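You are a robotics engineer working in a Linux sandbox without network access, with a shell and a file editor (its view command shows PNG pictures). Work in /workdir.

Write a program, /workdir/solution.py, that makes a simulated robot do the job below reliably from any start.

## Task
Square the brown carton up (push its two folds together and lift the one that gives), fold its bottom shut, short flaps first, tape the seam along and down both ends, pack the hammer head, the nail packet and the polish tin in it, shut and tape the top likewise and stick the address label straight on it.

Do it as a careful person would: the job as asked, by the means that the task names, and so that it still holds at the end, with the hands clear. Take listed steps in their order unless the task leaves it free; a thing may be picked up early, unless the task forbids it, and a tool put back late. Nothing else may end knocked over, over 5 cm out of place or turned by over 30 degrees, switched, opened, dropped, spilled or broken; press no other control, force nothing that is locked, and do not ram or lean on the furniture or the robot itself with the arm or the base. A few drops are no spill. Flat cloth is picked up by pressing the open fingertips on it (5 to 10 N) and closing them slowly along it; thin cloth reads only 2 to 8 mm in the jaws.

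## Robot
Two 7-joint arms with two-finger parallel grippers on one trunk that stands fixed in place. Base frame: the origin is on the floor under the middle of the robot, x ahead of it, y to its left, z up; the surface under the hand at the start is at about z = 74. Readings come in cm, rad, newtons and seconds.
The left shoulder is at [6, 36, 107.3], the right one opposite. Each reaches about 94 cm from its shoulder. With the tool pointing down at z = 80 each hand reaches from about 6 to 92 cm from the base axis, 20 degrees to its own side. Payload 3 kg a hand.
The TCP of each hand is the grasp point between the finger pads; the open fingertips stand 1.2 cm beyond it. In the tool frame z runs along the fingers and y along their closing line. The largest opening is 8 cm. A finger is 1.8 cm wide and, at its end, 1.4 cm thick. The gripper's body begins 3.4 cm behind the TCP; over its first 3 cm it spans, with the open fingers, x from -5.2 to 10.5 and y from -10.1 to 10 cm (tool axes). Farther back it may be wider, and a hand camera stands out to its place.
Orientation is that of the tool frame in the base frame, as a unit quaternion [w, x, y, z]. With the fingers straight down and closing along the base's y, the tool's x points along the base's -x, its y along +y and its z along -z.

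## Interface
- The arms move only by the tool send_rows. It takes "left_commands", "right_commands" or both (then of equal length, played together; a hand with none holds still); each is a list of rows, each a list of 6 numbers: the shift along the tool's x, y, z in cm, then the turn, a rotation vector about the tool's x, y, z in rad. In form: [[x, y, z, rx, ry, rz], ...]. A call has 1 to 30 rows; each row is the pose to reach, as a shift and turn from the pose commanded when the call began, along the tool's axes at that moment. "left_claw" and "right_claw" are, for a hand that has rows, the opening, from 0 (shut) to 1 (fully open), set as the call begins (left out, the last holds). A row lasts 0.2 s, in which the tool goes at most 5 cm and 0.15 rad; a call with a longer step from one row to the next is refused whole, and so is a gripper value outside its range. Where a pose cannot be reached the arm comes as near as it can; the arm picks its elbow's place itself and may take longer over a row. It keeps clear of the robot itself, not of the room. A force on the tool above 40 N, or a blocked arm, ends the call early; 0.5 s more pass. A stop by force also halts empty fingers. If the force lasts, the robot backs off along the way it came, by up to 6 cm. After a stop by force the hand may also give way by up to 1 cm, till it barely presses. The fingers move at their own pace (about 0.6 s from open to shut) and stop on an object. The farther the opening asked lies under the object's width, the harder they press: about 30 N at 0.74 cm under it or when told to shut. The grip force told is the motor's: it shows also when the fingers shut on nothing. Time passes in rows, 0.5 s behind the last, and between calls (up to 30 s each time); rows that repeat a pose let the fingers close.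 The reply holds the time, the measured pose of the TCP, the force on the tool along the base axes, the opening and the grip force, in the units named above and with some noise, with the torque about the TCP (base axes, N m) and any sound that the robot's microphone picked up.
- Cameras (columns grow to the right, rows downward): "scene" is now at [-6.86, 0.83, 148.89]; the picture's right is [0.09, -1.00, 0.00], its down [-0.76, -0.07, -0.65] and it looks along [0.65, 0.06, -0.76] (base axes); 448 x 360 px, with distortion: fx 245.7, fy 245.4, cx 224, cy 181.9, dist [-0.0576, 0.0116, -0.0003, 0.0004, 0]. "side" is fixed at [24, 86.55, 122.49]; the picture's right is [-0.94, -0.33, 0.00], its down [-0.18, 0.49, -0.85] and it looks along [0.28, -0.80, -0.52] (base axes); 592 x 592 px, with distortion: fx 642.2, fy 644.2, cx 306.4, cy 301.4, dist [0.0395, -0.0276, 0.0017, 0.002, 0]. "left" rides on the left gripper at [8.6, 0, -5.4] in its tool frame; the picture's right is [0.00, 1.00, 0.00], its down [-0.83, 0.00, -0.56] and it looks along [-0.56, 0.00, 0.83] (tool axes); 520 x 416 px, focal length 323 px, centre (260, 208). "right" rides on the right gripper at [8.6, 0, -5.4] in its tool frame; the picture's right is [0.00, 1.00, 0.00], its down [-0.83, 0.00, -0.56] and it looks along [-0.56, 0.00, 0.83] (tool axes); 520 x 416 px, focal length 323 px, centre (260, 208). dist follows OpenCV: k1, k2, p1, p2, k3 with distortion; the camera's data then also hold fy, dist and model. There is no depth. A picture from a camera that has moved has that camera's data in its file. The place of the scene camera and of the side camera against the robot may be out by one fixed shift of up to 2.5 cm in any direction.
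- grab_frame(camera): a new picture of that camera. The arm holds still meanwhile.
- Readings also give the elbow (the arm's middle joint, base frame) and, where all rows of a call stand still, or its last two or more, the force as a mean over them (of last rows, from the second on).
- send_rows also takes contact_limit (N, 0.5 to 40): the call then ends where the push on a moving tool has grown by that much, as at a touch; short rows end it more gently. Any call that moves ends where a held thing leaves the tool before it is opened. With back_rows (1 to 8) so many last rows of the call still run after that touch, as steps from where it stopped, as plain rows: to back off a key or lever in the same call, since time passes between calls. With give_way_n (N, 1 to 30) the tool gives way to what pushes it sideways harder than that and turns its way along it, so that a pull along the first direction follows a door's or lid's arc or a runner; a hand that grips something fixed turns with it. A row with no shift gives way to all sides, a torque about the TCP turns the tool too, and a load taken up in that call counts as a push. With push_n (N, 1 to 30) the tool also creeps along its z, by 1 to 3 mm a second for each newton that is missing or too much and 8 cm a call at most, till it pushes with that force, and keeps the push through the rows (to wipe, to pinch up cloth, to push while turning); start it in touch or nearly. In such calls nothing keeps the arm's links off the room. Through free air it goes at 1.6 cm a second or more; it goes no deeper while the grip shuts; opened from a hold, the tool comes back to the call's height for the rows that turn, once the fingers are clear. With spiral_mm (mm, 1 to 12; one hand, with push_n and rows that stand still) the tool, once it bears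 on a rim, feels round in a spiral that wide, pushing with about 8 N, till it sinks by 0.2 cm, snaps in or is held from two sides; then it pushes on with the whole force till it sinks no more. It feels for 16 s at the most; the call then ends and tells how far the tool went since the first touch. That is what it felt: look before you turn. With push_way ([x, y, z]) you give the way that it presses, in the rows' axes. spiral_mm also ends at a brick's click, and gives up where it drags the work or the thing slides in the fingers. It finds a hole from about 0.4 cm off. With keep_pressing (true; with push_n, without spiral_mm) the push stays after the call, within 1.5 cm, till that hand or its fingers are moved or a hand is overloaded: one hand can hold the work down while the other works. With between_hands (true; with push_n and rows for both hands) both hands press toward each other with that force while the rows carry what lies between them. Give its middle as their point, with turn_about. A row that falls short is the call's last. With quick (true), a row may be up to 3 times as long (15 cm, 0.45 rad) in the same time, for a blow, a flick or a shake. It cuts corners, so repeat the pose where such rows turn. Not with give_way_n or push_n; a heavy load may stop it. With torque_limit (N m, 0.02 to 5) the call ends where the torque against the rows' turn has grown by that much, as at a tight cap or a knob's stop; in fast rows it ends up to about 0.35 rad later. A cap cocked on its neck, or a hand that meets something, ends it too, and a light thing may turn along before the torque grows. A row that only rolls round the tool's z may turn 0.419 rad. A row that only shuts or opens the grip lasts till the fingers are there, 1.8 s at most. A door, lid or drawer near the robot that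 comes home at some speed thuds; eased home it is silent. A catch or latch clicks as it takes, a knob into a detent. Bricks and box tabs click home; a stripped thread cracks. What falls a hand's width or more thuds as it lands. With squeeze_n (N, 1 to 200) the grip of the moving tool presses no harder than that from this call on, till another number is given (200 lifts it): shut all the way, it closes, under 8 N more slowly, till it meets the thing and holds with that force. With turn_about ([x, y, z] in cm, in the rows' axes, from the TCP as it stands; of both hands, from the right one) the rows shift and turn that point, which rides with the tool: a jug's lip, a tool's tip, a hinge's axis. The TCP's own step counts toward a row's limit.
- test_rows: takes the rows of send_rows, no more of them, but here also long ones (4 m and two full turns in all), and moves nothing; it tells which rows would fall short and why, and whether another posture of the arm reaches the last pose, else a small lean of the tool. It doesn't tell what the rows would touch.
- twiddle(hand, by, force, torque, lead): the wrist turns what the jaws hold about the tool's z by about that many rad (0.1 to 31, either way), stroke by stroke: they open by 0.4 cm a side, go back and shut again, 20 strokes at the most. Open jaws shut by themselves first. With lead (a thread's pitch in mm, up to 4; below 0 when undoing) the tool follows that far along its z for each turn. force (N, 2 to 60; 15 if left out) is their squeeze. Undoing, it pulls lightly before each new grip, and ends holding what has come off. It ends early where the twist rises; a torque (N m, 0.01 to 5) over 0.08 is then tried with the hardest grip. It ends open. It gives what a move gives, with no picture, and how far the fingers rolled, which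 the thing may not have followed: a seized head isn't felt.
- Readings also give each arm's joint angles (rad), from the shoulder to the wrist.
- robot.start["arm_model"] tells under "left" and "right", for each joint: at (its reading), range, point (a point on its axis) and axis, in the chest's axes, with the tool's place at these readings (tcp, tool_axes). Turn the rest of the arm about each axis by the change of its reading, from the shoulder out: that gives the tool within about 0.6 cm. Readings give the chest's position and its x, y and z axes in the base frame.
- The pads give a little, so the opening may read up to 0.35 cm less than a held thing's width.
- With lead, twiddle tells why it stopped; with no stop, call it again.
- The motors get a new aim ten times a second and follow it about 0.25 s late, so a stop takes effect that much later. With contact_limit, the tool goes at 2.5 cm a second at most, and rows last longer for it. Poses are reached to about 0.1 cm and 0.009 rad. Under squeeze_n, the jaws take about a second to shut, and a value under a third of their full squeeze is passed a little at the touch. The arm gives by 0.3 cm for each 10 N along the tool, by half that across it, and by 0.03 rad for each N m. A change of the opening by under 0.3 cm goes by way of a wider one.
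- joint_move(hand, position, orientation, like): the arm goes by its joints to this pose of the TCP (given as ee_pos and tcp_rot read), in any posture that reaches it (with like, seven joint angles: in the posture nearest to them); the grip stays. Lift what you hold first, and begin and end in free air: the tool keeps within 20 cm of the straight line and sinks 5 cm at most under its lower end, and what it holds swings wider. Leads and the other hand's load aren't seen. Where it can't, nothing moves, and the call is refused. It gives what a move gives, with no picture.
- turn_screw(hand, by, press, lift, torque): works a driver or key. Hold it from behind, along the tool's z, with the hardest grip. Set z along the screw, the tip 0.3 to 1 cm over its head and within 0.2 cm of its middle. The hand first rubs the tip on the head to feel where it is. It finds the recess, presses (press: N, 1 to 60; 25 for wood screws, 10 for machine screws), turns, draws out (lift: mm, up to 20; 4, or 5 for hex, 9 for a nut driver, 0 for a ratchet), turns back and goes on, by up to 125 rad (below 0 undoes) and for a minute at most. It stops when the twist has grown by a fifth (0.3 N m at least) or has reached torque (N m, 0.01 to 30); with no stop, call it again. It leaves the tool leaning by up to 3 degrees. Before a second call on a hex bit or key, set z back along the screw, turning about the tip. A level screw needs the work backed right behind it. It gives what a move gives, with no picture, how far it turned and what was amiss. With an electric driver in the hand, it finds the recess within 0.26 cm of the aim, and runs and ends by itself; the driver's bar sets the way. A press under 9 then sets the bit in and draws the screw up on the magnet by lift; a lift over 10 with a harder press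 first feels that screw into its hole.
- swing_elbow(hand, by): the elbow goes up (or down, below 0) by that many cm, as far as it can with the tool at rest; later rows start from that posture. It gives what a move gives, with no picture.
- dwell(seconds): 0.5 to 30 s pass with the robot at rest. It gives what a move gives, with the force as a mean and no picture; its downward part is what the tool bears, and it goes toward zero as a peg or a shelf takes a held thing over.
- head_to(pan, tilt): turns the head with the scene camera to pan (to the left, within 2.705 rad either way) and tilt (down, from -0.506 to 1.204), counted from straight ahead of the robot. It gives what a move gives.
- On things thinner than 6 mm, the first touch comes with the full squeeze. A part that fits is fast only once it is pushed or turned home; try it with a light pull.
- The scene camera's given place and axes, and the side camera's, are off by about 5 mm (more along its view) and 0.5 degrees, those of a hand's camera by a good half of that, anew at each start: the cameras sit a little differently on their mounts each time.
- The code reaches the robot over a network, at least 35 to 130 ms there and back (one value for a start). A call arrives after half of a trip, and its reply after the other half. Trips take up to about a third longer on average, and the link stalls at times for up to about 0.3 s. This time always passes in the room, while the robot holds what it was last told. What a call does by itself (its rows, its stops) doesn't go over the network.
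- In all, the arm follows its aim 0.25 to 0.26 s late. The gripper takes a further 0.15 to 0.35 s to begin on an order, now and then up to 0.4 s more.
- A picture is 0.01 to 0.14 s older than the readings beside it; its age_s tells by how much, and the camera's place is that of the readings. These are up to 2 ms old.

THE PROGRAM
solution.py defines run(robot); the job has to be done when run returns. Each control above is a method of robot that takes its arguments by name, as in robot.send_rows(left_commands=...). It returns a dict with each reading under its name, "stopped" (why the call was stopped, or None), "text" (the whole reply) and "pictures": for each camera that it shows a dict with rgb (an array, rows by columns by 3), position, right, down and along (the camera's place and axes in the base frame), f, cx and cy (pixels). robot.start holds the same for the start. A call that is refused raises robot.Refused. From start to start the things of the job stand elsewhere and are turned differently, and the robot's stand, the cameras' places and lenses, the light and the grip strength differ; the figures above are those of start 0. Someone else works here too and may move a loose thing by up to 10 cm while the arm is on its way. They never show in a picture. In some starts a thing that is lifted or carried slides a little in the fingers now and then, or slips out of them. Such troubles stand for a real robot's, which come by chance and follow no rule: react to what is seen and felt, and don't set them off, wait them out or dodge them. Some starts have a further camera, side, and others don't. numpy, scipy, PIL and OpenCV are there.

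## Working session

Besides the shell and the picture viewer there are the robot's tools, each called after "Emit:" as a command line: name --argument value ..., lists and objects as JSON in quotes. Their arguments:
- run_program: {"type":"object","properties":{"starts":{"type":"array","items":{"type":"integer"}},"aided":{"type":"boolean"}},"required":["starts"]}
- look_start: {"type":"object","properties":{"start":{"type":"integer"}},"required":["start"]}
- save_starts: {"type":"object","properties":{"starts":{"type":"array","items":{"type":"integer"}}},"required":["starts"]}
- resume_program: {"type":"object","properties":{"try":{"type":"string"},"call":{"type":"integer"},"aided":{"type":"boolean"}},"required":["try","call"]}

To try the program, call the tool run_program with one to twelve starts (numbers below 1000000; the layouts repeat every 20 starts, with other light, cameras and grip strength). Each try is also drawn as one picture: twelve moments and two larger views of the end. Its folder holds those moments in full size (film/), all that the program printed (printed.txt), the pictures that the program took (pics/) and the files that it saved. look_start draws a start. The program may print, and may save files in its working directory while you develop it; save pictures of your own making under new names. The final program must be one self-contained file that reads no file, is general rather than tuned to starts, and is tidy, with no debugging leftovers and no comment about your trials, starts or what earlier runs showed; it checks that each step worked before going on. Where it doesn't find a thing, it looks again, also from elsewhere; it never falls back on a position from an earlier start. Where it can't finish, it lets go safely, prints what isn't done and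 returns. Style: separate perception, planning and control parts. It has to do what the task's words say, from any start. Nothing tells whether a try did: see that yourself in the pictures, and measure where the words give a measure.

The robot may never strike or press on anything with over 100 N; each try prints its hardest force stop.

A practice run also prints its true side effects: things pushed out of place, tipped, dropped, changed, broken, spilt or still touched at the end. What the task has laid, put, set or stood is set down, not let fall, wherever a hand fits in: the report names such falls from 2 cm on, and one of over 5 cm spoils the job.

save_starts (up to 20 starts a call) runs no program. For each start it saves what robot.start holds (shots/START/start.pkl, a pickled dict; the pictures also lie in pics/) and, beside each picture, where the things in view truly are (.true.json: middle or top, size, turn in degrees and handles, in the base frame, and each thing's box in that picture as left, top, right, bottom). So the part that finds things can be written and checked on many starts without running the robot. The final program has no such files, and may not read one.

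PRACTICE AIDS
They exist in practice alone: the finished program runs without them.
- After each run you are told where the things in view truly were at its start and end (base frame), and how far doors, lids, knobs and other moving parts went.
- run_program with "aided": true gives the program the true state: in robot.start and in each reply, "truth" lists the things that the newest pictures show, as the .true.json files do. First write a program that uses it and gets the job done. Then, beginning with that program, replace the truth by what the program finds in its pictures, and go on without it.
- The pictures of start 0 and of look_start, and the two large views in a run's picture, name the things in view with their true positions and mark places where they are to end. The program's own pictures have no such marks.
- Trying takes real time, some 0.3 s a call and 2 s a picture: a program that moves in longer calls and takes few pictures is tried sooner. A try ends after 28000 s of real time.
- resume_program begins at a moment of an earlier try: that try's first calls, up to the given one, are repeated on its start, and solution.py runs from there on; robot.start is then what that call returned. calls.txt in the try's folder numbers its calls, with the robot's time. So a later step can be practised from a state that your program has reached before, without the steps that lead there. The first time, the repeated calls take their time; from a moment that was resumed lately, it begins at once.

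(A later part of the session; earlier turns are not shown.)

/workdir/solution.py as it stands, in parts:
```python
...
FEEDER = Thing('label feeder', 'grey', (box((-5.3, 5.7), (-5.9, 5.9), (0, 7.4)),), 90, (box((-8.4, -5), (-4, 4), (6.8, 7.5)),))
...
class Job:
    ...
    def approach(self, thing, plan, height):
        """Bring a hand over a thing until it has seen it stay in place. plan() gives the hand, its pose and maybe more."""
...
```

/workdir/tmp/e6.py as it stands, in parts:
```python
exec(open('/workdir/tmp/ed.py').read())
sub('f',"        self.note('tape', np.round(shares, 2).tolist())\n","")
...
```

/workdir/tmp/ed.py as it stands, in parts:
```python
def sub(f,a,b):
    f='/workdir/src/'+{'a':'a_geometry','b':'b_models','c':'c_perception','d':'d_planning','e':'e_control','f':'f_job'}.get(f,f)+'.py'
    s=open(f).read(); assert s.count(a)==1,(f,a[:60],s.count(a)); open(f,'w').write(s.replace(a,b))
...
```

```bash
cd /workdir && sed -n 381,760p src/f_job.py
```

```text
        if self.clear_away(ITEMS, np.vstack([*swept, end.to_base(work.low_space)]), Carton(end, SPREAD, UPRIGHT).bulk):
            self.look_at_carton()
            start = self.carton.frame
        self.make_way('left', start.pose(flap_pinch(10)))
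        hands.travel(self.height, start, 4, left=flap_pinch(10))
        check(not hands.touch('left', flap_pinch(5.1), 4, start), 'the fingers met the flap')
        hands.grip('left', 0)
        check(0.1 < hands.width('left') < 1, 'the flap is not in the fingers')
        self.expected = replace(self.carton, frame=end)
        hands.go('left', *[start.toward(end, share).pose(flap_pinch(5.1)) for share in np.linspace(0, 1, 9)], swing=0.08, hold=2)
        hands.grip('left', 3.2, 4)
        self.look_at_carton()
        check(abs(self.carton.frame.yaw - end.yaw) < 10 and self.carton.frame.gap(end) < 3, 'the carton did not turn with its flap')

    def splay(self):
        """Bend the long flaps outward until they stay level, so that a hand can reach deep into the carton."""
        self.expected = replace(self.carton, bends=SPREAD)
        self.hands.travel(self.height, self.carton.frame, 4, **splaying_poses(10, 9))
        self.sweep(splaying_poses, (10, 6), (-10, 5.5), (-30, 5), *[(angle, 4.2) for angle in range(-50, -156, -15)])
        self.hands.wait(10)
        self.sweep(splaying_poses, *[(angle, 4.5) for angle in range(-140, -49, 15)], (-40, 9))
        self.look_at_carton()
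        check(max(self.carton.bends[:2]) < -70, 'the long flaps did not stay spread')

    def fold_long_flaps(self, *which):
        """Raise the long flaps on the sides of some hands if they are spread, fold them and hold them down."""
        def raising(*key):
            return {hand: raising_poses(*key)[hand] for hand in which}

        def folding(*key):
            return {hand: long_flap_poses(self.carton.stance, *key)[hand] for hand in which}

        bends = dict(zip(SIDE, self.carton.bends))
        self.expected = replace(self.carton, bends=(*{**bends, **dict.fromkeys(which, AJAR[0])}.values(), AJAR[2]))
        start = min(bends[hand] for hand in which)
        if start < -50:
            self.hands.travel(self.height, self.carton.frame, 4, **raising(SPREAD[0], 8))
            self.sweep(raising, *[(angle, np.interp(angle, (-75, -40), (6.4, 5.5))) for angle in np.linspace(SPREAD[0], 8, 9)])
            self.hands.wait(5)
            self.sweep(raising, (-15, 5.5), (-35, 5.5), (-45, 8.5))
        start = np.clip(start, -20, 0) - 22
        self.hands.travel(self.height, self.carton.frame, 1.0, **folding(start, 9))
        self.sweep(folding, (start, 5.5))
        jammed = self.sweep(folding, (-10, 5.5), (15, 5), (30, 5), (45, 5), (60, 5), (75, 4.6), limits={'contact_limit': 16})
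        check(not jammed, 'the long flaps catch on the short ones')
        self.sweep(folding, (85, 4.2), (93, 4))
        self.hands.wait(10)
        self.carton, self.expected = self.expected, None

    def shut_long_flaps(self):
        """Fold both long flaps, and end with the left hand pressing on both, astride the seam."""
        hands, frame, stance = self.hands, self.carton.frame, self.carton.stance

        def straddle(*key):
            return {'left': straddling_pose(stance, *key)}

        if self.carton.bends[0] < -50:
            # The contents keep the short flaps from being creased enough to stay level, so one hand holds them down.
            hands.travel(self.height, frame, FULL_OPENING, left=holding_pose(3))
            hands.go('left', holding_pose(-0.7), frame=frame, step=0.8)
            self.fold_long_flaps('right')
            hands.push(12, keep=True, right=[])
            hands.shift('left', (0, 1, 3), (0, 9, 10), frame=frame)
            self.fold_long_flaps('left')
        else:
            self.fold_long_flaps('left', 'right')
            hands.push(12, keep=True, right=[])
        hands.go('left', *[long_flap_poses(stance, *key)['left'] for key in ((60, 5), (30, 5), (0, 6), (-10, 8))], frame=frame, step=1.0)
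        hands.travel(frame.origin[2] + stance.top + 10, frame, STRADDLE_OPENING, **straddle(-10, 8))
        self.sweep(straddle, (-5, 6), (20, 5.2), (40, 5), (60, 4.5), (75, 4.2), (88, 3.8))
        self.pin()
        check(abs(frame.to_local(hands.pose('left')[0])[2] - straddle(90, 3.8)['left'][0][2]) < 0.7, 'the long flaps do not lie flat')
        hands.shift('right', (1, -1, 3), (3, -8, 8), frame=frame)
        self.carton = replace(self.carton, bends=SHUT)

    def pin(self):
        self.hands.push(17, keep=True, left=[])
        self.pinning = True

    # ---- taping

    def roller(self):
        """The (x, z, tilt) at which the right hand means the gun's roller to be, in the carton's frame."""
        return self.seat.roller(self.carton.frame.local_pose(self.hands.aim['right']))

    def roll(self, *keys, force=None, **options):
        """Take the roller through (x, z, tilt) keys, pressing down if a force is given."""
        poses, frame = [self.seat.pose(*key) for key in keys], self.carton.frame
        if force:
            return self.hands.push(force, frame=frame, **{'step': 0.5, 'hold': 3, **options}, right=poses)
        return self.hands.go('right', *poses, frame=frame, **{'step': 0.4, 'swing': 0.05, 'hold': 4, **options})

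    def twist_gun(self, twist, key):
        """Take the roller to a key, with the hand turned on past the gun. A gun that hangs slides out a little as it is twisted."""
        self.seat = Seat(self.seat.slid + SLIDE * abs(twist - self.seat.twist) * cos(key[2]) ** 2, twist)
        self.roll(key)

    def drag_on_roller(self):
        return self.carton.frame.axes[:, 0] @ self.hands.force('right')

    def roll_along_wall(self, end, tilt, *heights):
        """Feel for the far (1) or the near (-1) wall and press the roller along it through some heights; returns the wall's x.

        The wall pries the handle open in a weak grip. The hand then turns on, which wedges the handle between the pads.
        """
        def moment():
            return 100 * self.carton.frame.axes[:, 1] @ self.hands.torque('right')

        unloaded = moment()
        met = self.hands.touch('right', self.seat.pose(self.roller()[0] - 3.2 * end, heights[0], tilt), 2.5, self.carton.frame, 0.25)
        check(met, 'the roller does not meet the wall')
        touching, depth, twist = self.roller()[0], TAPE_PRESSURE * roller_give(tilt), 0.0
        for z in heights:
            for _ in range(12):
                self.twist_gun(end * twist, (touching - end * depth, z, tilt))
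                pressure = end * np.average([self.drag_on_roller(), (moment() - unloaded) / self.seat.lever(tilt)[2]], weights=(1, 2))
                missing = TAPE_PRESSURE - pressure
                if -1.5 < missing < 0.6 or missing > 0 and twist == MOST_TWIST:
                    break
                if missing > 0 and depth == MOST_GIVE:
                    twist = min(twist + 5 * missing, MOST_TWIST)
                else:
                    depth = min(depth + missing * roller_give(tilt), MOST_GIVE)
            check(3.5 < pressure < 9, 'the roller does not bear on the wall')
        return touching - end * ROLLER_RADIUS

    def tape_far_end(self):
        """Roll up the far wall and over its edge; returns the edge's x."""
        top, low = self.carton.stance.top, leg_end(self.carton.stance)
        self.roll(*taping_keys(self.carton.stance)[:4], step=4, swing=0.12)
        edge = self.roll_along_wall(1, FAR_TILT, *np.linspace(low, top - 0.6, 4))
        if self.seat.twist:
            self.twist_gun(0, self.roller())
        self.roll((self.roller()[0], top + 0.5, TOP_TILT), (edge + 0.1, top + 1.3, TOP_TILT), (edge, top + 1.8, TOP_TILT))
        for inward in (0.5, 1.0, 1.6):
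            self.roll((self.roller()[0], top + 2, TOP_TILT), (edge - inward, top + 2, TOP_TILT), (edge - inward, top + 1.5, TOP_TILT), hold=1)
            self.roll((edge - inward, top + 1.5, TOP_TILT), force=7, hold=6)
            if self.drag_on_roller() < 1.8:
                return edge
        raise Trouble('the roller does not get over the far edge')

    def roll_on_top(self, x, tilt):
        """Roll along the seam; returns how much higher than it should the hand is there."""
        self.roll((x, self.roller()[1], tilt), force=7)
        surplus = self.roller()[1] + 0.2 - ROLLER_RADIUS - self.carton.stance.top
        check(abs(self.drag_on_roller()) < 3.5 and abs(surplus) < 2, 'the roller does not run on the seam')
        return surplus

    def tape_seam(self, edge):
        """Roll to the near edge. On the way the lid tells how far the gun has slid, and the left hand moves aside."""
        self.roll_on_top(7.5, TOP_TILT)
        self.seat = Seat(self.seat.slid + self.roll_on_top(5, TOP_TILT))
        if self.carton.frame.to_local(self.hands.aim['left'][0])[1] < 3:
            self.hands.go('left', *steadying_way(self.carton.stance), frame=self.carton.frame, step=2)
            self.pin()
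        self.roll_on_top(-3, -20)
        self.roll_on_top(edge + 1.2, EDGE_TILT)

    def tape_near_end(self, edge):
        """Roll off the near edge and down the wall, and tip the gun up until its blade cuts the tape."""
        top, low = self.carton.stance.top, leg_end(self.carton.stance)
        level, clear = self.roller()[1], edge - ROLLER_RADIUS - 0.8
        self.roll((edge - 0.6, level, EDGE_TILT), (clear, level, EDGE_TILT - 8), (clear, top - 1.4, NEAR_TILT))
        wall = self.roll_along_wall(-1, NEAR_TILT, top - 1.4, top - 0.7, low + 2, low + 0.3) + 0.4
        self.roll((self.roller()[0], low + 1, -55))
        for tilt in (-45, -41, -39, -37, -35, -34, -33, -32):
            self.roll(cutting_key(wall, low + 1, tilt), step=0.5, hold=2)
            if self.hands.heard('snap'):
                break
            wall += 0.1 * (3.5 + self.drag_on_roller())
        check(self.hands.heard('snap'), 'the tape was not cut')
        self.roll(*taping_keys(self.carton.stance)[-3:], step=3, swing=0.12, hold=1)
        self.seat = Seat()

    def take_gun(self):
        """Pick up the gun wherever it lies, and hold it up near its own place."""
        self.pick_up(GUN, 17)
        (x, y, _), axes = self.held[2]
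        height = TABLE_HEIGHT + self.carton.stance.top + 13
        self.hands.travel(height, hold=3, right=(vec(min(x, 62), y, height), axes))

    def run_gun(self):
        self.look_at_carton()
        self.take_gun()
        self.hands.raise_elbow('right')
        if self.hands.load('left') < 12:
            self.pin()
        near_edge = self.tape_far_end() - 2 * END
        self.tape_seam(near_edge)
        self.tape_near_end(near_edge)

    def return_gun(self):
        def is_back():
            return home.gap(self.places[GUN]) < 3 and abs(wrap(self.places[GUN].yaw - home.yaw)) < 15

        home = self.rests[GUN]
        if not self.held and not is_back():
            self.take_gun()
        if self.held:
            self.put_back()
            self.hands.go('right', overlooking(GUN, home.pose(GUN_GRIP), 17), opening=FULL_OPENING, hold=4)
            check(self.find(GUN, [self.view('right')], 14) and is_back(), 'the tape gun is not back in its place')
        del self.rests[GUN]

    def look_for_gun(self):
        """Find the gun anywhere on the table, and the things that it may have knocked; returns the posture in which it lies."""
        views = [self.cameras.develop(view) for view in self.photograph(SURVEY + SECOND_SURVEY)]
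        tin = self.places[TIN].place(TIN.bulk) if TIN in self.places else ()
        found = find_dropped_gun((GUN, *FALLEN), views, TABLE_HEIGHT, self.parts(GUN), tin, self.table)
        check(found, 'the tape gun is not to be seen')
        others = {thing: place for thing, place in self.places.items() if thing.name != GUN.name}
        self.places = others | dict([found])
        self.rests.pop(FLIPPED, None)
        for thing in others:
            self.find(thing, views, 14)
        return found[0]

    def turn_gun_over(self):
        """Lift the flipped gun by the end of its handle until it hangs, and lay it down the other way up."""
        hands, way = self.hands, laying_way()
        frame = plan_laying(self.rests[GUN], self.obstacles(GUN), self.table, self.arms)
        check(frame, 'there is no free place for the tape gun')
        self.make_way('right', (frame.origin,))
        self.pick_up(FLIPPED, 17)
        hands.shift('right', 28 * EZ, step=1.5)
        hands.travel(self.height + 22, frame, hold=3, right=shifted(way[0], 4 * EZ))
        hands.go('right', *way[:-1], frame=frame, step=1.2, swing=0.06)
        self.set_down('right', frame.pose(way[-1]))

    def push_gun(self, posture, plan):
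        hand, pose, shift = self.approach(posture, plan, 15)
        self.hands.go(hand, shifted(pose, 6 * EZ), opening=DRAG_OPENING, hold=3)
        check(not self.hands.touch(hand, pose, 6, step=0.6), 'the fingers met something beside the tape gun')
        self.hands.go(hand, shifted(pose, shift), step=0.8, hold=4)

    def right_gun(self):
        """Bring a dropped gun back onto its plate, in a place and at a turn at which a hand can take it."""
        def planner(plan):
            return lambda: plan(posture, self.places[posture], self.obstacles(GUN), self.table, self.arms)

        for _ in range(9):
            posture = self.look_for_gun()
            flat = posture in FLAT_POSTURES
            if flat and self.grasp(posture):
                if posture is GUN:
                    return
                self.turn_gun_over()
            elif planner(plan_freeing)():
                self.drag(posture, planner(plan_freeing))
            else:
                self.push_gun(posture, planner(plan_turning if flat else plan_toppling))
        raise Trouble('the tape gun does not come to lie on its plate')

    def shut_and_tape(self):
        if not self.cut:
            self.shut_long_flaps()
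            self.run_gun()
            self.cut = True
        self.return_gun()
        if self.pinning:
            self.hands.shift('left', (0, 2, 4), frame=self.carton.frame)
        self.pinning = self.cut = False
        views = self.look_at_carton()
        ends = {SIDE[hand]: self.view(hand) for hand in self.point_cameras(self.carton.frame, end_viewpoints(self.carton.stance))}
        shares = [taped_share([view], self.carton, end) for end, view in ends.items()] + [taped_share([*views, *ends.values()], self.carton, 0)]
        check(min(shares) > 0.8, 'the tape does not run along the seam and down both ends')

    # ---- packing

    def bring(self, item):
        """Carry an item into the carton and set it down there."""
        hands, frame = self.hands, self.carton.frame
        hand = self.pick_up(item, 13)
        x, y, yaw = PACKING[item]
        aside = frame.to_local(hands.aim[hand][0])[1]
        height = CARRY_HEIGHT if abs(aside) > 15 else CARRY_HEIGHT + 7
        hands.travel(TABLE_HEIGHT + height, frame, **{hand: (vec(x, np.sign(aside) * 16, height), upright(yaw))})
        hands.go(hand, *[(vec(x, y, z), upright(yaw)) for z in (height, UPRIGHT.top - 1)], frame=frame, step=3, hold=3)
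        check(hands.width(hand) > 2, f'the {item.name} slipped out')
        self.set_down(hand, frame.pose((vec(x, y, UPRIGHT.top - 3), upright(yaw))))

    def pack(self, item):
        if not (item in self.rests and self.sees_inside(item)):
            self.bring(item)
            check(self.sees_inside(item), f'the {item.name} is not in the carton')
        self.look_at_carton()
        del self.places[item], self.rests[item]

    # ---- labelling

    def label(self):
        hands = self.hands
        hand, _ = self.approach(FEEDER, lambda: ('left', self.places[FEEDER].pose((vec(-4, 0, FEEDER_TOP), upright()))), 11)
        feeder, frame = self.places[FEEDER], self.carton.frame
        around, held = label_scoop()
        hands.travel(TABLE_HEIGHT + 20, feeder, 2.2, left=shifted(around, (-3.5, 0, 0)))
        hands.go('left', around, frame=feeder, step=0.8, hold=2)
        hands.go('left', around, held, frame=feeder, step=0.35, hold=4, opening=0)
        hands.shift('left', (0.3, 0, 2), (1.5, 0, 5), (2, 0, 10), frame=feeder, step=0.5, hold=2)
        hands.travel(TABLE_HEIGHT + 22, frame, left=label_laying_pose(5.9, 8))
        hands.go('left', *[label_laying_pose(*key) for key in ((6.3, 5.8), (7.2, 4.5), (7.8, 3.5))], frame=frame, step=0.4, hold=2)
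        check(coloured_area([self.view('left')], LABEL.colour, frame.moved(LABEL_PLACE + 3 * EX), 2, 3) > 5, 'the label is not in the fingers')
        hands.travel(self.height, frame, DRAG_OPENING, right=shifted(label_pinning_pose(5), (0, -2, 0)))
        hands.go('right', label_pinning_pose(0.8), frame=frame, step=1.5)
        hands.push(6, keep=True, right=[])
        hands.grip('left', 1.6, 4)
        hands.shift('left', (-1, 0.5, 0), (-2.5, 1.5, 0), (-4, 4, 1), frame=frame, step=0.4)
        hands.shift('right', 4 * EZ, step=1.5)
        hands.travel(self.height, lookout_frame(self.site), FULL_OPENING, left=lookout_poses()['left'])
        for x in (3.3, 1.1, -1.1, -3.3):
            hands.travel(frame.origin[2] + UPRIGHT.top + 5, frame, 1.6, right=tip_at(LABEL_PLACE + vec(x, 0, 0.6), upright()))
            hands.push(6, right=[])
        views = self.look_at_carton()
        frame = self.carton.frame
        label = find_thing(LABEL, views, frame.origin[2] + UPRIGHT.top, (), within(frame, 11))
        check(label, 'the label is not on the carton')
        check(abs(wrap(label.yaw - frame.yaw, 180)) < 5, 'the label is not straight')

    # ---- trying again

    def persist(self, name, step):
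        """Try a step some times, with a recovery before each new try."""
        for tried in range(TRIES_PER_STEP):
            try:
                if tried:
                    self.recover()
                return step()
            except Trouble as trouble:
                print(f'Trying to {name}: {trouble}.')
        raise Trouble(f'all tries to {name} failed')

    def free_hand(self):
        """Put back what a hand still carries."""
        if self.held and self.hands.width(self.held[0]) > 1:
            hand = self.held[0]
            if self.seat.twist:
                self.twist_gun(0, self.roller())
            x, _, z = self.hands.aim[hand][0] - self.site.origin * EX
            away = np.clip(x / 6, -2, 2)
            self.hands.shift(hand, (away, 0, 1), (away, 0, max(self.height + 13 - z, 9)), step=2)
            self.put_back()
        self.held, self.seat = None, Seat()

    def let_go(self):
        """Put back what a hand still carries and draw both hands out of the work."""
        self.free_hand()
        self.pinning = False
        with contextlib.suppress(Short):
            self.hands.move(step=1.0, **{hand: [shifted(pose, -4 * pose[1][:, 2])] for hand, pose in self.hands.aim.items()})

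    def recover(self):
        """Let go, and see what state the carton is in."""
        self.let_go()
        last = self.carton or self.expected
        if last:
            states = LYING_STATES if not last.stance else (AJAR,) if last.bends == SHUT and not self.cut else ()
            self.look_at_carton(*[replace(last, bends=bends) for bends in states])
            if not self.carton.stance and self.carton.bends[0] < 12:
                self.places[FLAT], self.carton = self.carton.frame, None
        if GUN in self.rests:
            self.right_gun()


def run(robot):
    job = Job(robot)
    steps = job.steps()
    try:
        while steps:
            job.persist(*steps[0])
            del steps[0]
    except Trouble:
        print('Not done: ' + '; '.join(name for name, _ in steps) + '.')
        with contextlib.suppress(Trouble):
            job.let_go()
```

```bash
cd /workdir && mkdir -p bak/src_076b && cp src/*.py bak/src_076b/ && awk 'length>130 {print FILENAME":"FNR": "length": "$0}' src/[a-f]_*.py | cut -c1-40 | wc -l; cat tmp/ed.py; cat src/dev.py; cat build.py
```

```text
64
def sub(f,a,b):
    f='/workdir/src/'+{'a':'a_geometry','b':'b_models','c':'c_perception','d':'d_planning','e':'e_control','f':'f_job'}.get(f,f)+'.py'
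    s=open(f).read(); assert s.count(a)==1,(f,a[:60],s.count(a)); open(f,'w').write(s.replace(a,b))
def between(f,a,z,b):
    """replace from the start of a up to (not including) z"""
    g='/workdir/src/'+{'a':'a_geometry','b':'b_models','c':'c_perception','d':'d_planning','e':'e_control','f':'f_job'}.get(f,f)+'.py'
    s=open(g).read(); assert s.count(a)==1,(f,a[:60],s.count(a)); i=s.index(a); k=s.index(z,i+len(a)) if z else len(s); open(g,'w').write(s[:i]+b+s[k:])


# ---------------- dev harness (not part of the final file) ----------------
import pickle, base64, time, traceback, zlib
np.set_printoptions(precision=1, suppress=True, linewidth=200)
RANGE = np.array([[-2.9, -1.76, -2.9, 0.07, -2.9, -0.6, -3.6], [2.9, 1.76, 2.9, 3.07, 2.9, 3.1, 2.1]])
THINGS = {t.name: t for t in (HAMMER, PACKET, TIN, GUN, FEEDER, LABEL, LEAFLET, FLAT)}
def fs(f): return 'None' if f is None else '(%.1f,%.1f,%.1f)' % (*f.origin[:2], f.yaw)
class Tap:
    def __init__(s, robot, calls=0):
        s.r = robot; s.start = dict(robot.start); s.start.setdefault('pictures', {}); s.start.setdefault('arm_model', ARM_MODEL); s.Refused = robot.Refused; s.calls = calls; s.stage = '-'; s.f = open('log.txt', 'w')
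        s.truth = {}; s.shots = []; s.now = {}; s.job = None
    def log(s, *a): print(*a, file=s.f, flush=True)
    def __getattr__(s, name):
        fn = getattr(s.r, name)
        def call(**k):
            s.calls += 1
            try: rep = fn(**k)
            except Exception as e: s.log(s.calls, s.stage, name, 'REFUSED', e); raise
            if name == 'grab_frame':
                T = rep.get('truth') or []; T = T['things'] if isinstance(T, dict) else T
                s.now = {t['name']: t for t in T}; s.truth.update(s.now)
                s.shots.append(dict(call=s.calls, stage=s.stage, truth=s.now, state=pack_state(s.job))); pickle.dump(s.shots, open('shots.pkl', 'wb'))
                s.log(s.calls, s.stage, 'picture', k['camera']); return rep
            if 'left_ee_pos' not in rep: return rep
            notes = [l[:150] for l in rep['text'].split('\n') if not l.startswith(('time_s', 'left_', 'right_', 'chest', 'head pan', 'stops so far')) and 'joints allow' not in l]
            o = ''; K = s.job.carton.frame if s.job.carton else Frame(vec(0, 0, 74))
            for h in SIDE:
                if name == 'send_rows' and h + '_commands' not in k and np.linalg.norm(rep[h + '_ft_force']) < 2.5: continue
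                q = np.array(rep[h + '_joint angles']); m = np.minimum(q - RANGE[0], RANGE[1] - q)
                o += ' %s%s F%s T%.2f w%.2f%s' % (h[0].upper(), K.to_local(rep[h + '_ee_pos']), K.axes.T @ rep[h + '_ft_force'], np.linalg.norm(rep[h + '_ft_torque']), rep[h + '_grip_width'], ' LIM%s' % q if m.min() < 0.12 else ' q%s e%s' % (q, np.array(rep[h + '_elbow'])) if JOINTS and h == 'right' else '')
            s.log(s.calls, s.stage, name[:4], ''.join(x[0] for x in ('push_n', 'contact_limit') if x in k), o.replace('[ ', '[').replace('  ', ' '), rep['stopped'] or '', notes or '')
            return rep
        return call
    def angles(s):
        return ' '.join(sorted('%s=%.0f' % (''.join(w[0] for w in n.split()[2:]), t['now']) for n, t in s.truth.items() if 'now' in t))
    def true_carton(s):
        T = s.now
        for p, q in (('brown carton', 'brown carton back wall'), ('brown carton left wall', 'brown carton right wall')):
            if p in T and q in T:
                a, b = vec(*T[p]['centre']), vec(*T[q]['centre']); return '(%.1f,%.1f,%.1f)' % (*((a + b) / 2)[:2], wrap(bearing(a - b) + (90 if p == 'brown carton' else 0) + 45, 180) - 45)
def pack_state(j):
    f = lambda F: F and (F.origin.tolist(), float(F.yaw))
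    if j.cameras is None: return None
    return dict(mounts={h: m.tolist() for h, m in j.cameras.mounts.items()}, colour={h: m.tolist() for h, m in j.cameras.table_colour.items()}, table=None if j.table is None else j.table.tolist(), site=f(j.site),
                places={t.name: f(F) for t, F in j.places.items() if t not in FALLEN}, rests={t.name: f(F) for t, F in j.rests.items()}, carton=j.carton and (f(j.carton.frame), [float(b) for b in j.carton.bends], j.carton.stance and j.carton.stance.middle))
def unpack_state(j, S):
    f = lambda F: F and Frame(vec(*F[0]), F[1])
    j.cameras = Cameras.__new__(Cameras); j.cameras.mounts = {h: vec(*m) for h, m in S['mounts'].items()}; j.cameras.table_colour = {h: np.float32(m) for h, m in S['colour'].items()}
    j.table = S['table'] and np.float32(S['table']); j.site = f(S['site']); j.places = {THINGS[n]: f(F) for n, F in S['places'].items()}; j.rests = {THINGS[n]: f(F) for n, F in S.get('rests', {}).items()}
    c = S['carton']; j.carton = c and Carton(f(c[0]), tuple(c[1]), {None: None, BOTTOM_UP.middle: BOTTOM_UP, UPRIGHT.middle: UPRIGHT}[c[2]])
class DevHands(Hands):
    def move(s, *a, **k):
        s.ROWS_PER_CALL = FILM[1] if s.robot.stage in FILM[0] and 'limits' not in k else 30
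        return super().move(*a, **k)
    def _rows(s, hand, poses):
        if s.ROWS_PER_CALL < 30 and s.robot.calls != getattr(s, 'filmed', 0): s.robot.grab_frame(camera=FILM[2]); s.filmed = s.robot.calls
        return super()._rows(hand, poses)
    def _paths(s, ways, *a):
        paths = super()._paths(ways, *a); n = len(next(iter(paths.values()))); worst = 99; room = 99
        fixed = Obstacles([p for t, F in s.job.places.items() if t in (LEAFLET, FEEDER) for p in F.place(t.bulk)])
        for k in sorted(set(range(0, n, 3)) | {n - 1}):
            P = {h: paths[h][k] if h in paths else s.aim[h] for h in SIDE}
            if np.linalg.norm(P['left'][0] - P['right'][0]) < 40:
                worst = min(worst, Obstacles([P['left'][0] + b @ P['left'][1].T for b in hand_boxes(s.width('left'))]).clearance(hand_points(P['right'], s.width('right'))))
            for h in paths: room = min(room, fixed.clearance(hand_points(P[h], s.width(h))))
        if worst < 3 or room < 1.5: s.robot.log('      near: hands %.1f fixed %.1f' % (worst, room))
        return paths
class DevJob(Job):
    def find(s, thing, views, reach=None):
        r = super().find(thing, views, reach); T = [t for n, t in s.tap.truth.items() if n.endswith(thing.name)]
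        s.tap.log('   found', thing.name, fs(r), [(t['centre'][:2], t['yaw'], t.get('tilt')) for t in T] if thing is not FLAT else ''); return r
    def persist(s, name, step):
        def logged(f):
            def g():
                try: return f()
                except Trouble as trouble:
                    s.tap.log('   TROUBLE', str(trouble)[:200], [f.name for f in traceback.extract_tb(trouble.__traceback__)][1:]); print('call', s.tap.calls, end=' '); s.troubles += 1
                    if s.troubles >= TRIES: print(name, str(trouble)[:200]); raise StopIteration
                    raise
            return g
        s.recover = logged(lambda: Job.recover(s)); return super().persist(name, logged(step))
    troubles = 0
    def look_for_gun(s):
        r = None
        try: r = super().look_for_gun(); return r
        finally:
            T = s.tap.truth.get('red tape gun', {}); s.tap.log('   GUN', r and ((GUN, *FALLEN).index(r), fs(s.places[r])), 'true', T.get('centre'), T.get('yaw'), T.get('tilt'))
    drops = 0
    def tape_far_end(s):
        if s.drops < DROPS:
            s.drops += 1; H = s.hands; rng = np.random.default_rng(int(1e4 * abs(H.pose('left')[0][0])))
            G = [H.aim['right']] + [s.carton.frame.pose(Seat().pose(*k)) for k in taping_keys(s.carton.stance)[:3]]; u = np.interp(rng.uniform(), (0, 0.65, 1), (0.3, 1, 2.9)); k = int(u); s.tap.log('   DROP at', round(u, 2)); H.go('right', *G[1:k + 1], between(G[k], G[k + 1], u - k), hold=0); s.held = None; H.grip('right', 8); H.grip('right', 0); s.troubles -= 1
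            raise Trouble('DROPPED')
        return super().tape_far_end()
    def look_at_carton(s, *a):
        try: return super().look_at_carton(*a)
        finally: s.tap.log('   carton', s.carton and fs(s.carton.frame), s.carton and np.round(s.carton.bends), 'true', s.tap.true_carton(), s.tap.angles())
_taped = taped_share
def taped_share(*a):
    r = _taped(*a); print('%.2f' % r, end=' '); return r
def run(robot):
    tap = Tap(robot, RESUME['call'] if RESUME else 0); job = tap.job = DevJob(tap); job.tap = tap; states = {}; job.hands = DevHands(tap); job.hands.job = job
    if RESUME: unpack_state(job, RESUME['state'])
    steps = job.steps(); steps.insert(1, ('-', lambda: None))
    for k, (name, step) in enumerate(steps):
        if k < (RESUME['step'] if RESUME else 0) or k > LAST: continue
        tap.stage = 's%d' % k; tap.log('==', k, name, 'site', fs(job.site)); states[k] = dict(step=k, call=tap.calls, state=pack_state(job)); pickle.dump(states, open('states.pkl', 'wb'))
        try: job.persist(name, step)
        except (StopIteration, Trouble): return
    states[k + 1] = dict(step=k + 1, call=tap.calls, state=pack_state(job)); pickle.dump(states, open('states.pkl', 'wb')); print('done', tap.calls)
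"""python build.py final | dev [tries=N] [last=K] [from=RUN:STEP]"""
import sys, glob, pickle
src = ''.join(open(f).read() for f in sorted(glob.glob('/workdir/src/[a-f]_*.py')))
if sys.argv[1] == 'dev':
    o = dict(a.split('=') for a in sys.argv[2:]); R = None
    if 'from' in o:
        run, step = o['from'].split(':'); R = pickle.load(open(glob.glob('/workdir/runs/%s*' % run)[0] + '/states.pkl', 'rb'))[int(step)]
        print('resume', glob.glob('/workdir/runs/%s*' % run)[0].split('/')[-1], 'call', R['call'])
    src += '\nARM_MODEL = %r\n' % pickle.load(open('/workdir/shots/0/start.pkl', 'rb'))['arm_model']
    src += open('/workdir/src/dev.py').read() + '\nDROPS, JOINTS, TRIES, LAST, RESUME, FILM = %s, %s, %s, %s, %r, %r\n' % (o.get('drops', 0), o.get('joints', 0), o.get('tries', 1), o.get('last', 99), R, (o.get('film', '').split(','), int(o.get('rows', 8)), o.get('cam', 'scene')))
open('/workdir/solution.py', 'w').write(src); compile(src, 'solution.py', 'exec')
```

```bash
cd /workdir && cat > tmp/wrap1.py <<'EOF'
exec(open('/workdir/tmp/ed.py').read())
sub('f', "        hand, _ = self.approach(FEEDER,", "        self.approach(FEEDER,")
EOF
python tmp/wrap1.py; python build.py final; cp solution.py tmp/before_wrap.py; awk 'length>130 {print FILENAME":"FNR":"$0}' src/[a-f]_*.py | sed 's/src\/\(.\)[a-z_]*.py/\1/' | cut -c1-60
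```

```text
b:114:HAMMER = Thing('hammer head', 'grey', (prism([(-4.75, 
b:118:            (cylinder(3.7, 0.95, 5.35, (0.5, 5.5)), bo
b:132:LEAFLET = Thing('leaflet', 'white', (np.array([(x, y, 
b:185:            return self.frame.place([np.vstack([box((-
b:192:                corners = box((0, reach), (0, CARD), (
c:183:        """For each yaw, the (x, y, yaw) among the all
c:187:            inside = fill_parts((2 * reach + 1,) * 2, 
c:238:        self.slopes = [17 * np.hypot(blur, 1) * np.dst
c:239:        self.seen = [(view.sample(view.valid, middles[
c:246:                runs, slope = np.subtract(*view.projec
c:296:    """In which of some postures the gun lies, and its
c:324:        seen = [view.sample(view.tint[..., 2], strips)
c:329:    return level_frame(search.fit(lambda p: level_fram
d:37:    return {hand: viewpoint(eyes[hand], bearing(END * S
d:42:    return bearing(pose[0] - SHOULDER[hand]) - SIDE[han
d:65:    (7, 0, 0, 8, -4, 0.5, 0.72), (14, 0, 0, 8, -2, 0.6,
d:86:            'right': tip_at(right_fold + vec(0, squeeze
d:114:    """Fingertips on the long walls, from the carton's
d:195:    return [shifted(astride, by) for by in ((0, 0, 2),
d:237:    """The outline of the roller's way as (x, z, tilt,
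d:282:DRAG_TILTS = ((7, 0, 0), (-7, 0, 0), (7, 16, 0), (-7, 
d:287:    return np.vstack([box(*[np.linspace(low, high, 2 +
d:327:    """A part of the job, in its own frame: the hands'
d:332:        points = np.vstack([hand_points(pose, 5) for m
d:342:        """Where the work has most room both on the ta
d:351:            frames = [Frame(frames[k].origin + (x, y, 
d:359:             together(*[held_at(Frame(STANDING_PLACE, 
d:375:                  (BOTTOM_UP.middle, 0, 1.5), (17.5, 0
d:396:                   + sum(weight * max(0, 2 - obstacles
d:399:    way = min([frames([start, goal])] + [frames([start
d:445:    """Finds ways of moving a thing with the fingertip
d:465:        shifts = [distance * vec(cos(heading), sin(hea
d:466:        shifts = [shift for shift in shifts if inside_
d:467:        return self.by(itertools.compress(shifts, shif
d:478:        return min(self.obstacles.clearance(points + s
d:488:    wishes += [lambda places, wanted=wanted: [room(fra
d:493:    """A rising push against the tape that tips the gu
d:498:        return Dragging(posture, place, obstacles, arm
d:518:    """In the frame where the gun is to lie: the hand 
d:528:    frames = [frame for frame in frames if inside_tabl
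d:532:        frames = list(itertools.compress(frames, grasp
e:72:            self._order('send_rows', **{hand + '_comman
f:63:        parts = [part for thing, place in (*self.places
f:127:        return coloured_area([self.view('left')], item
f:175:            now = self.find_again(thing, [self.view(ha
f:187:                self.clear_away([item for item in ITEM
f:194:        check(min(grasp_width(thing), thing.size[2]) -
f:212:        """Drag a thing under the fingertips; plan() g
f:232:            return [grasp and Obstacles(place.place(th
f:249:                self.clear_away(others, np.vstack([spa
f:317:        hands.move(step=0.6, **{hand: [shifted(hands.a
f:322:        """Squeeze the carton at the height of its mid
f:371:        self.hands.move(**{hand: [shifted(self.hands.a
f:380:        swept = [start.toward(end, share).to_base(clou
f:393:        check(abs(self.carton.frame.yaw - end.yaw) < 1
f:448:        hands.go('left', *[long_flap_poses(stance, *ke
f:452:        check(abs(frame.to_local(hands.pose('left')[0]
f:474:        """Take the roller to a key, with the hand tur
f:490:        met = self.hands.touch('right', self.seat.pose
f:496:                pressure = end * np.average([self.drag
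f:516:            self.roll((self.roller()[0], top + 2, TOP_
f:645:        shares = [taped_share([view], self.carton, end
f:681:        hands.go('left', *[label_laying_pose(*key) for
f:682:        check(coloured_area([self.view('left')], LABEL
```

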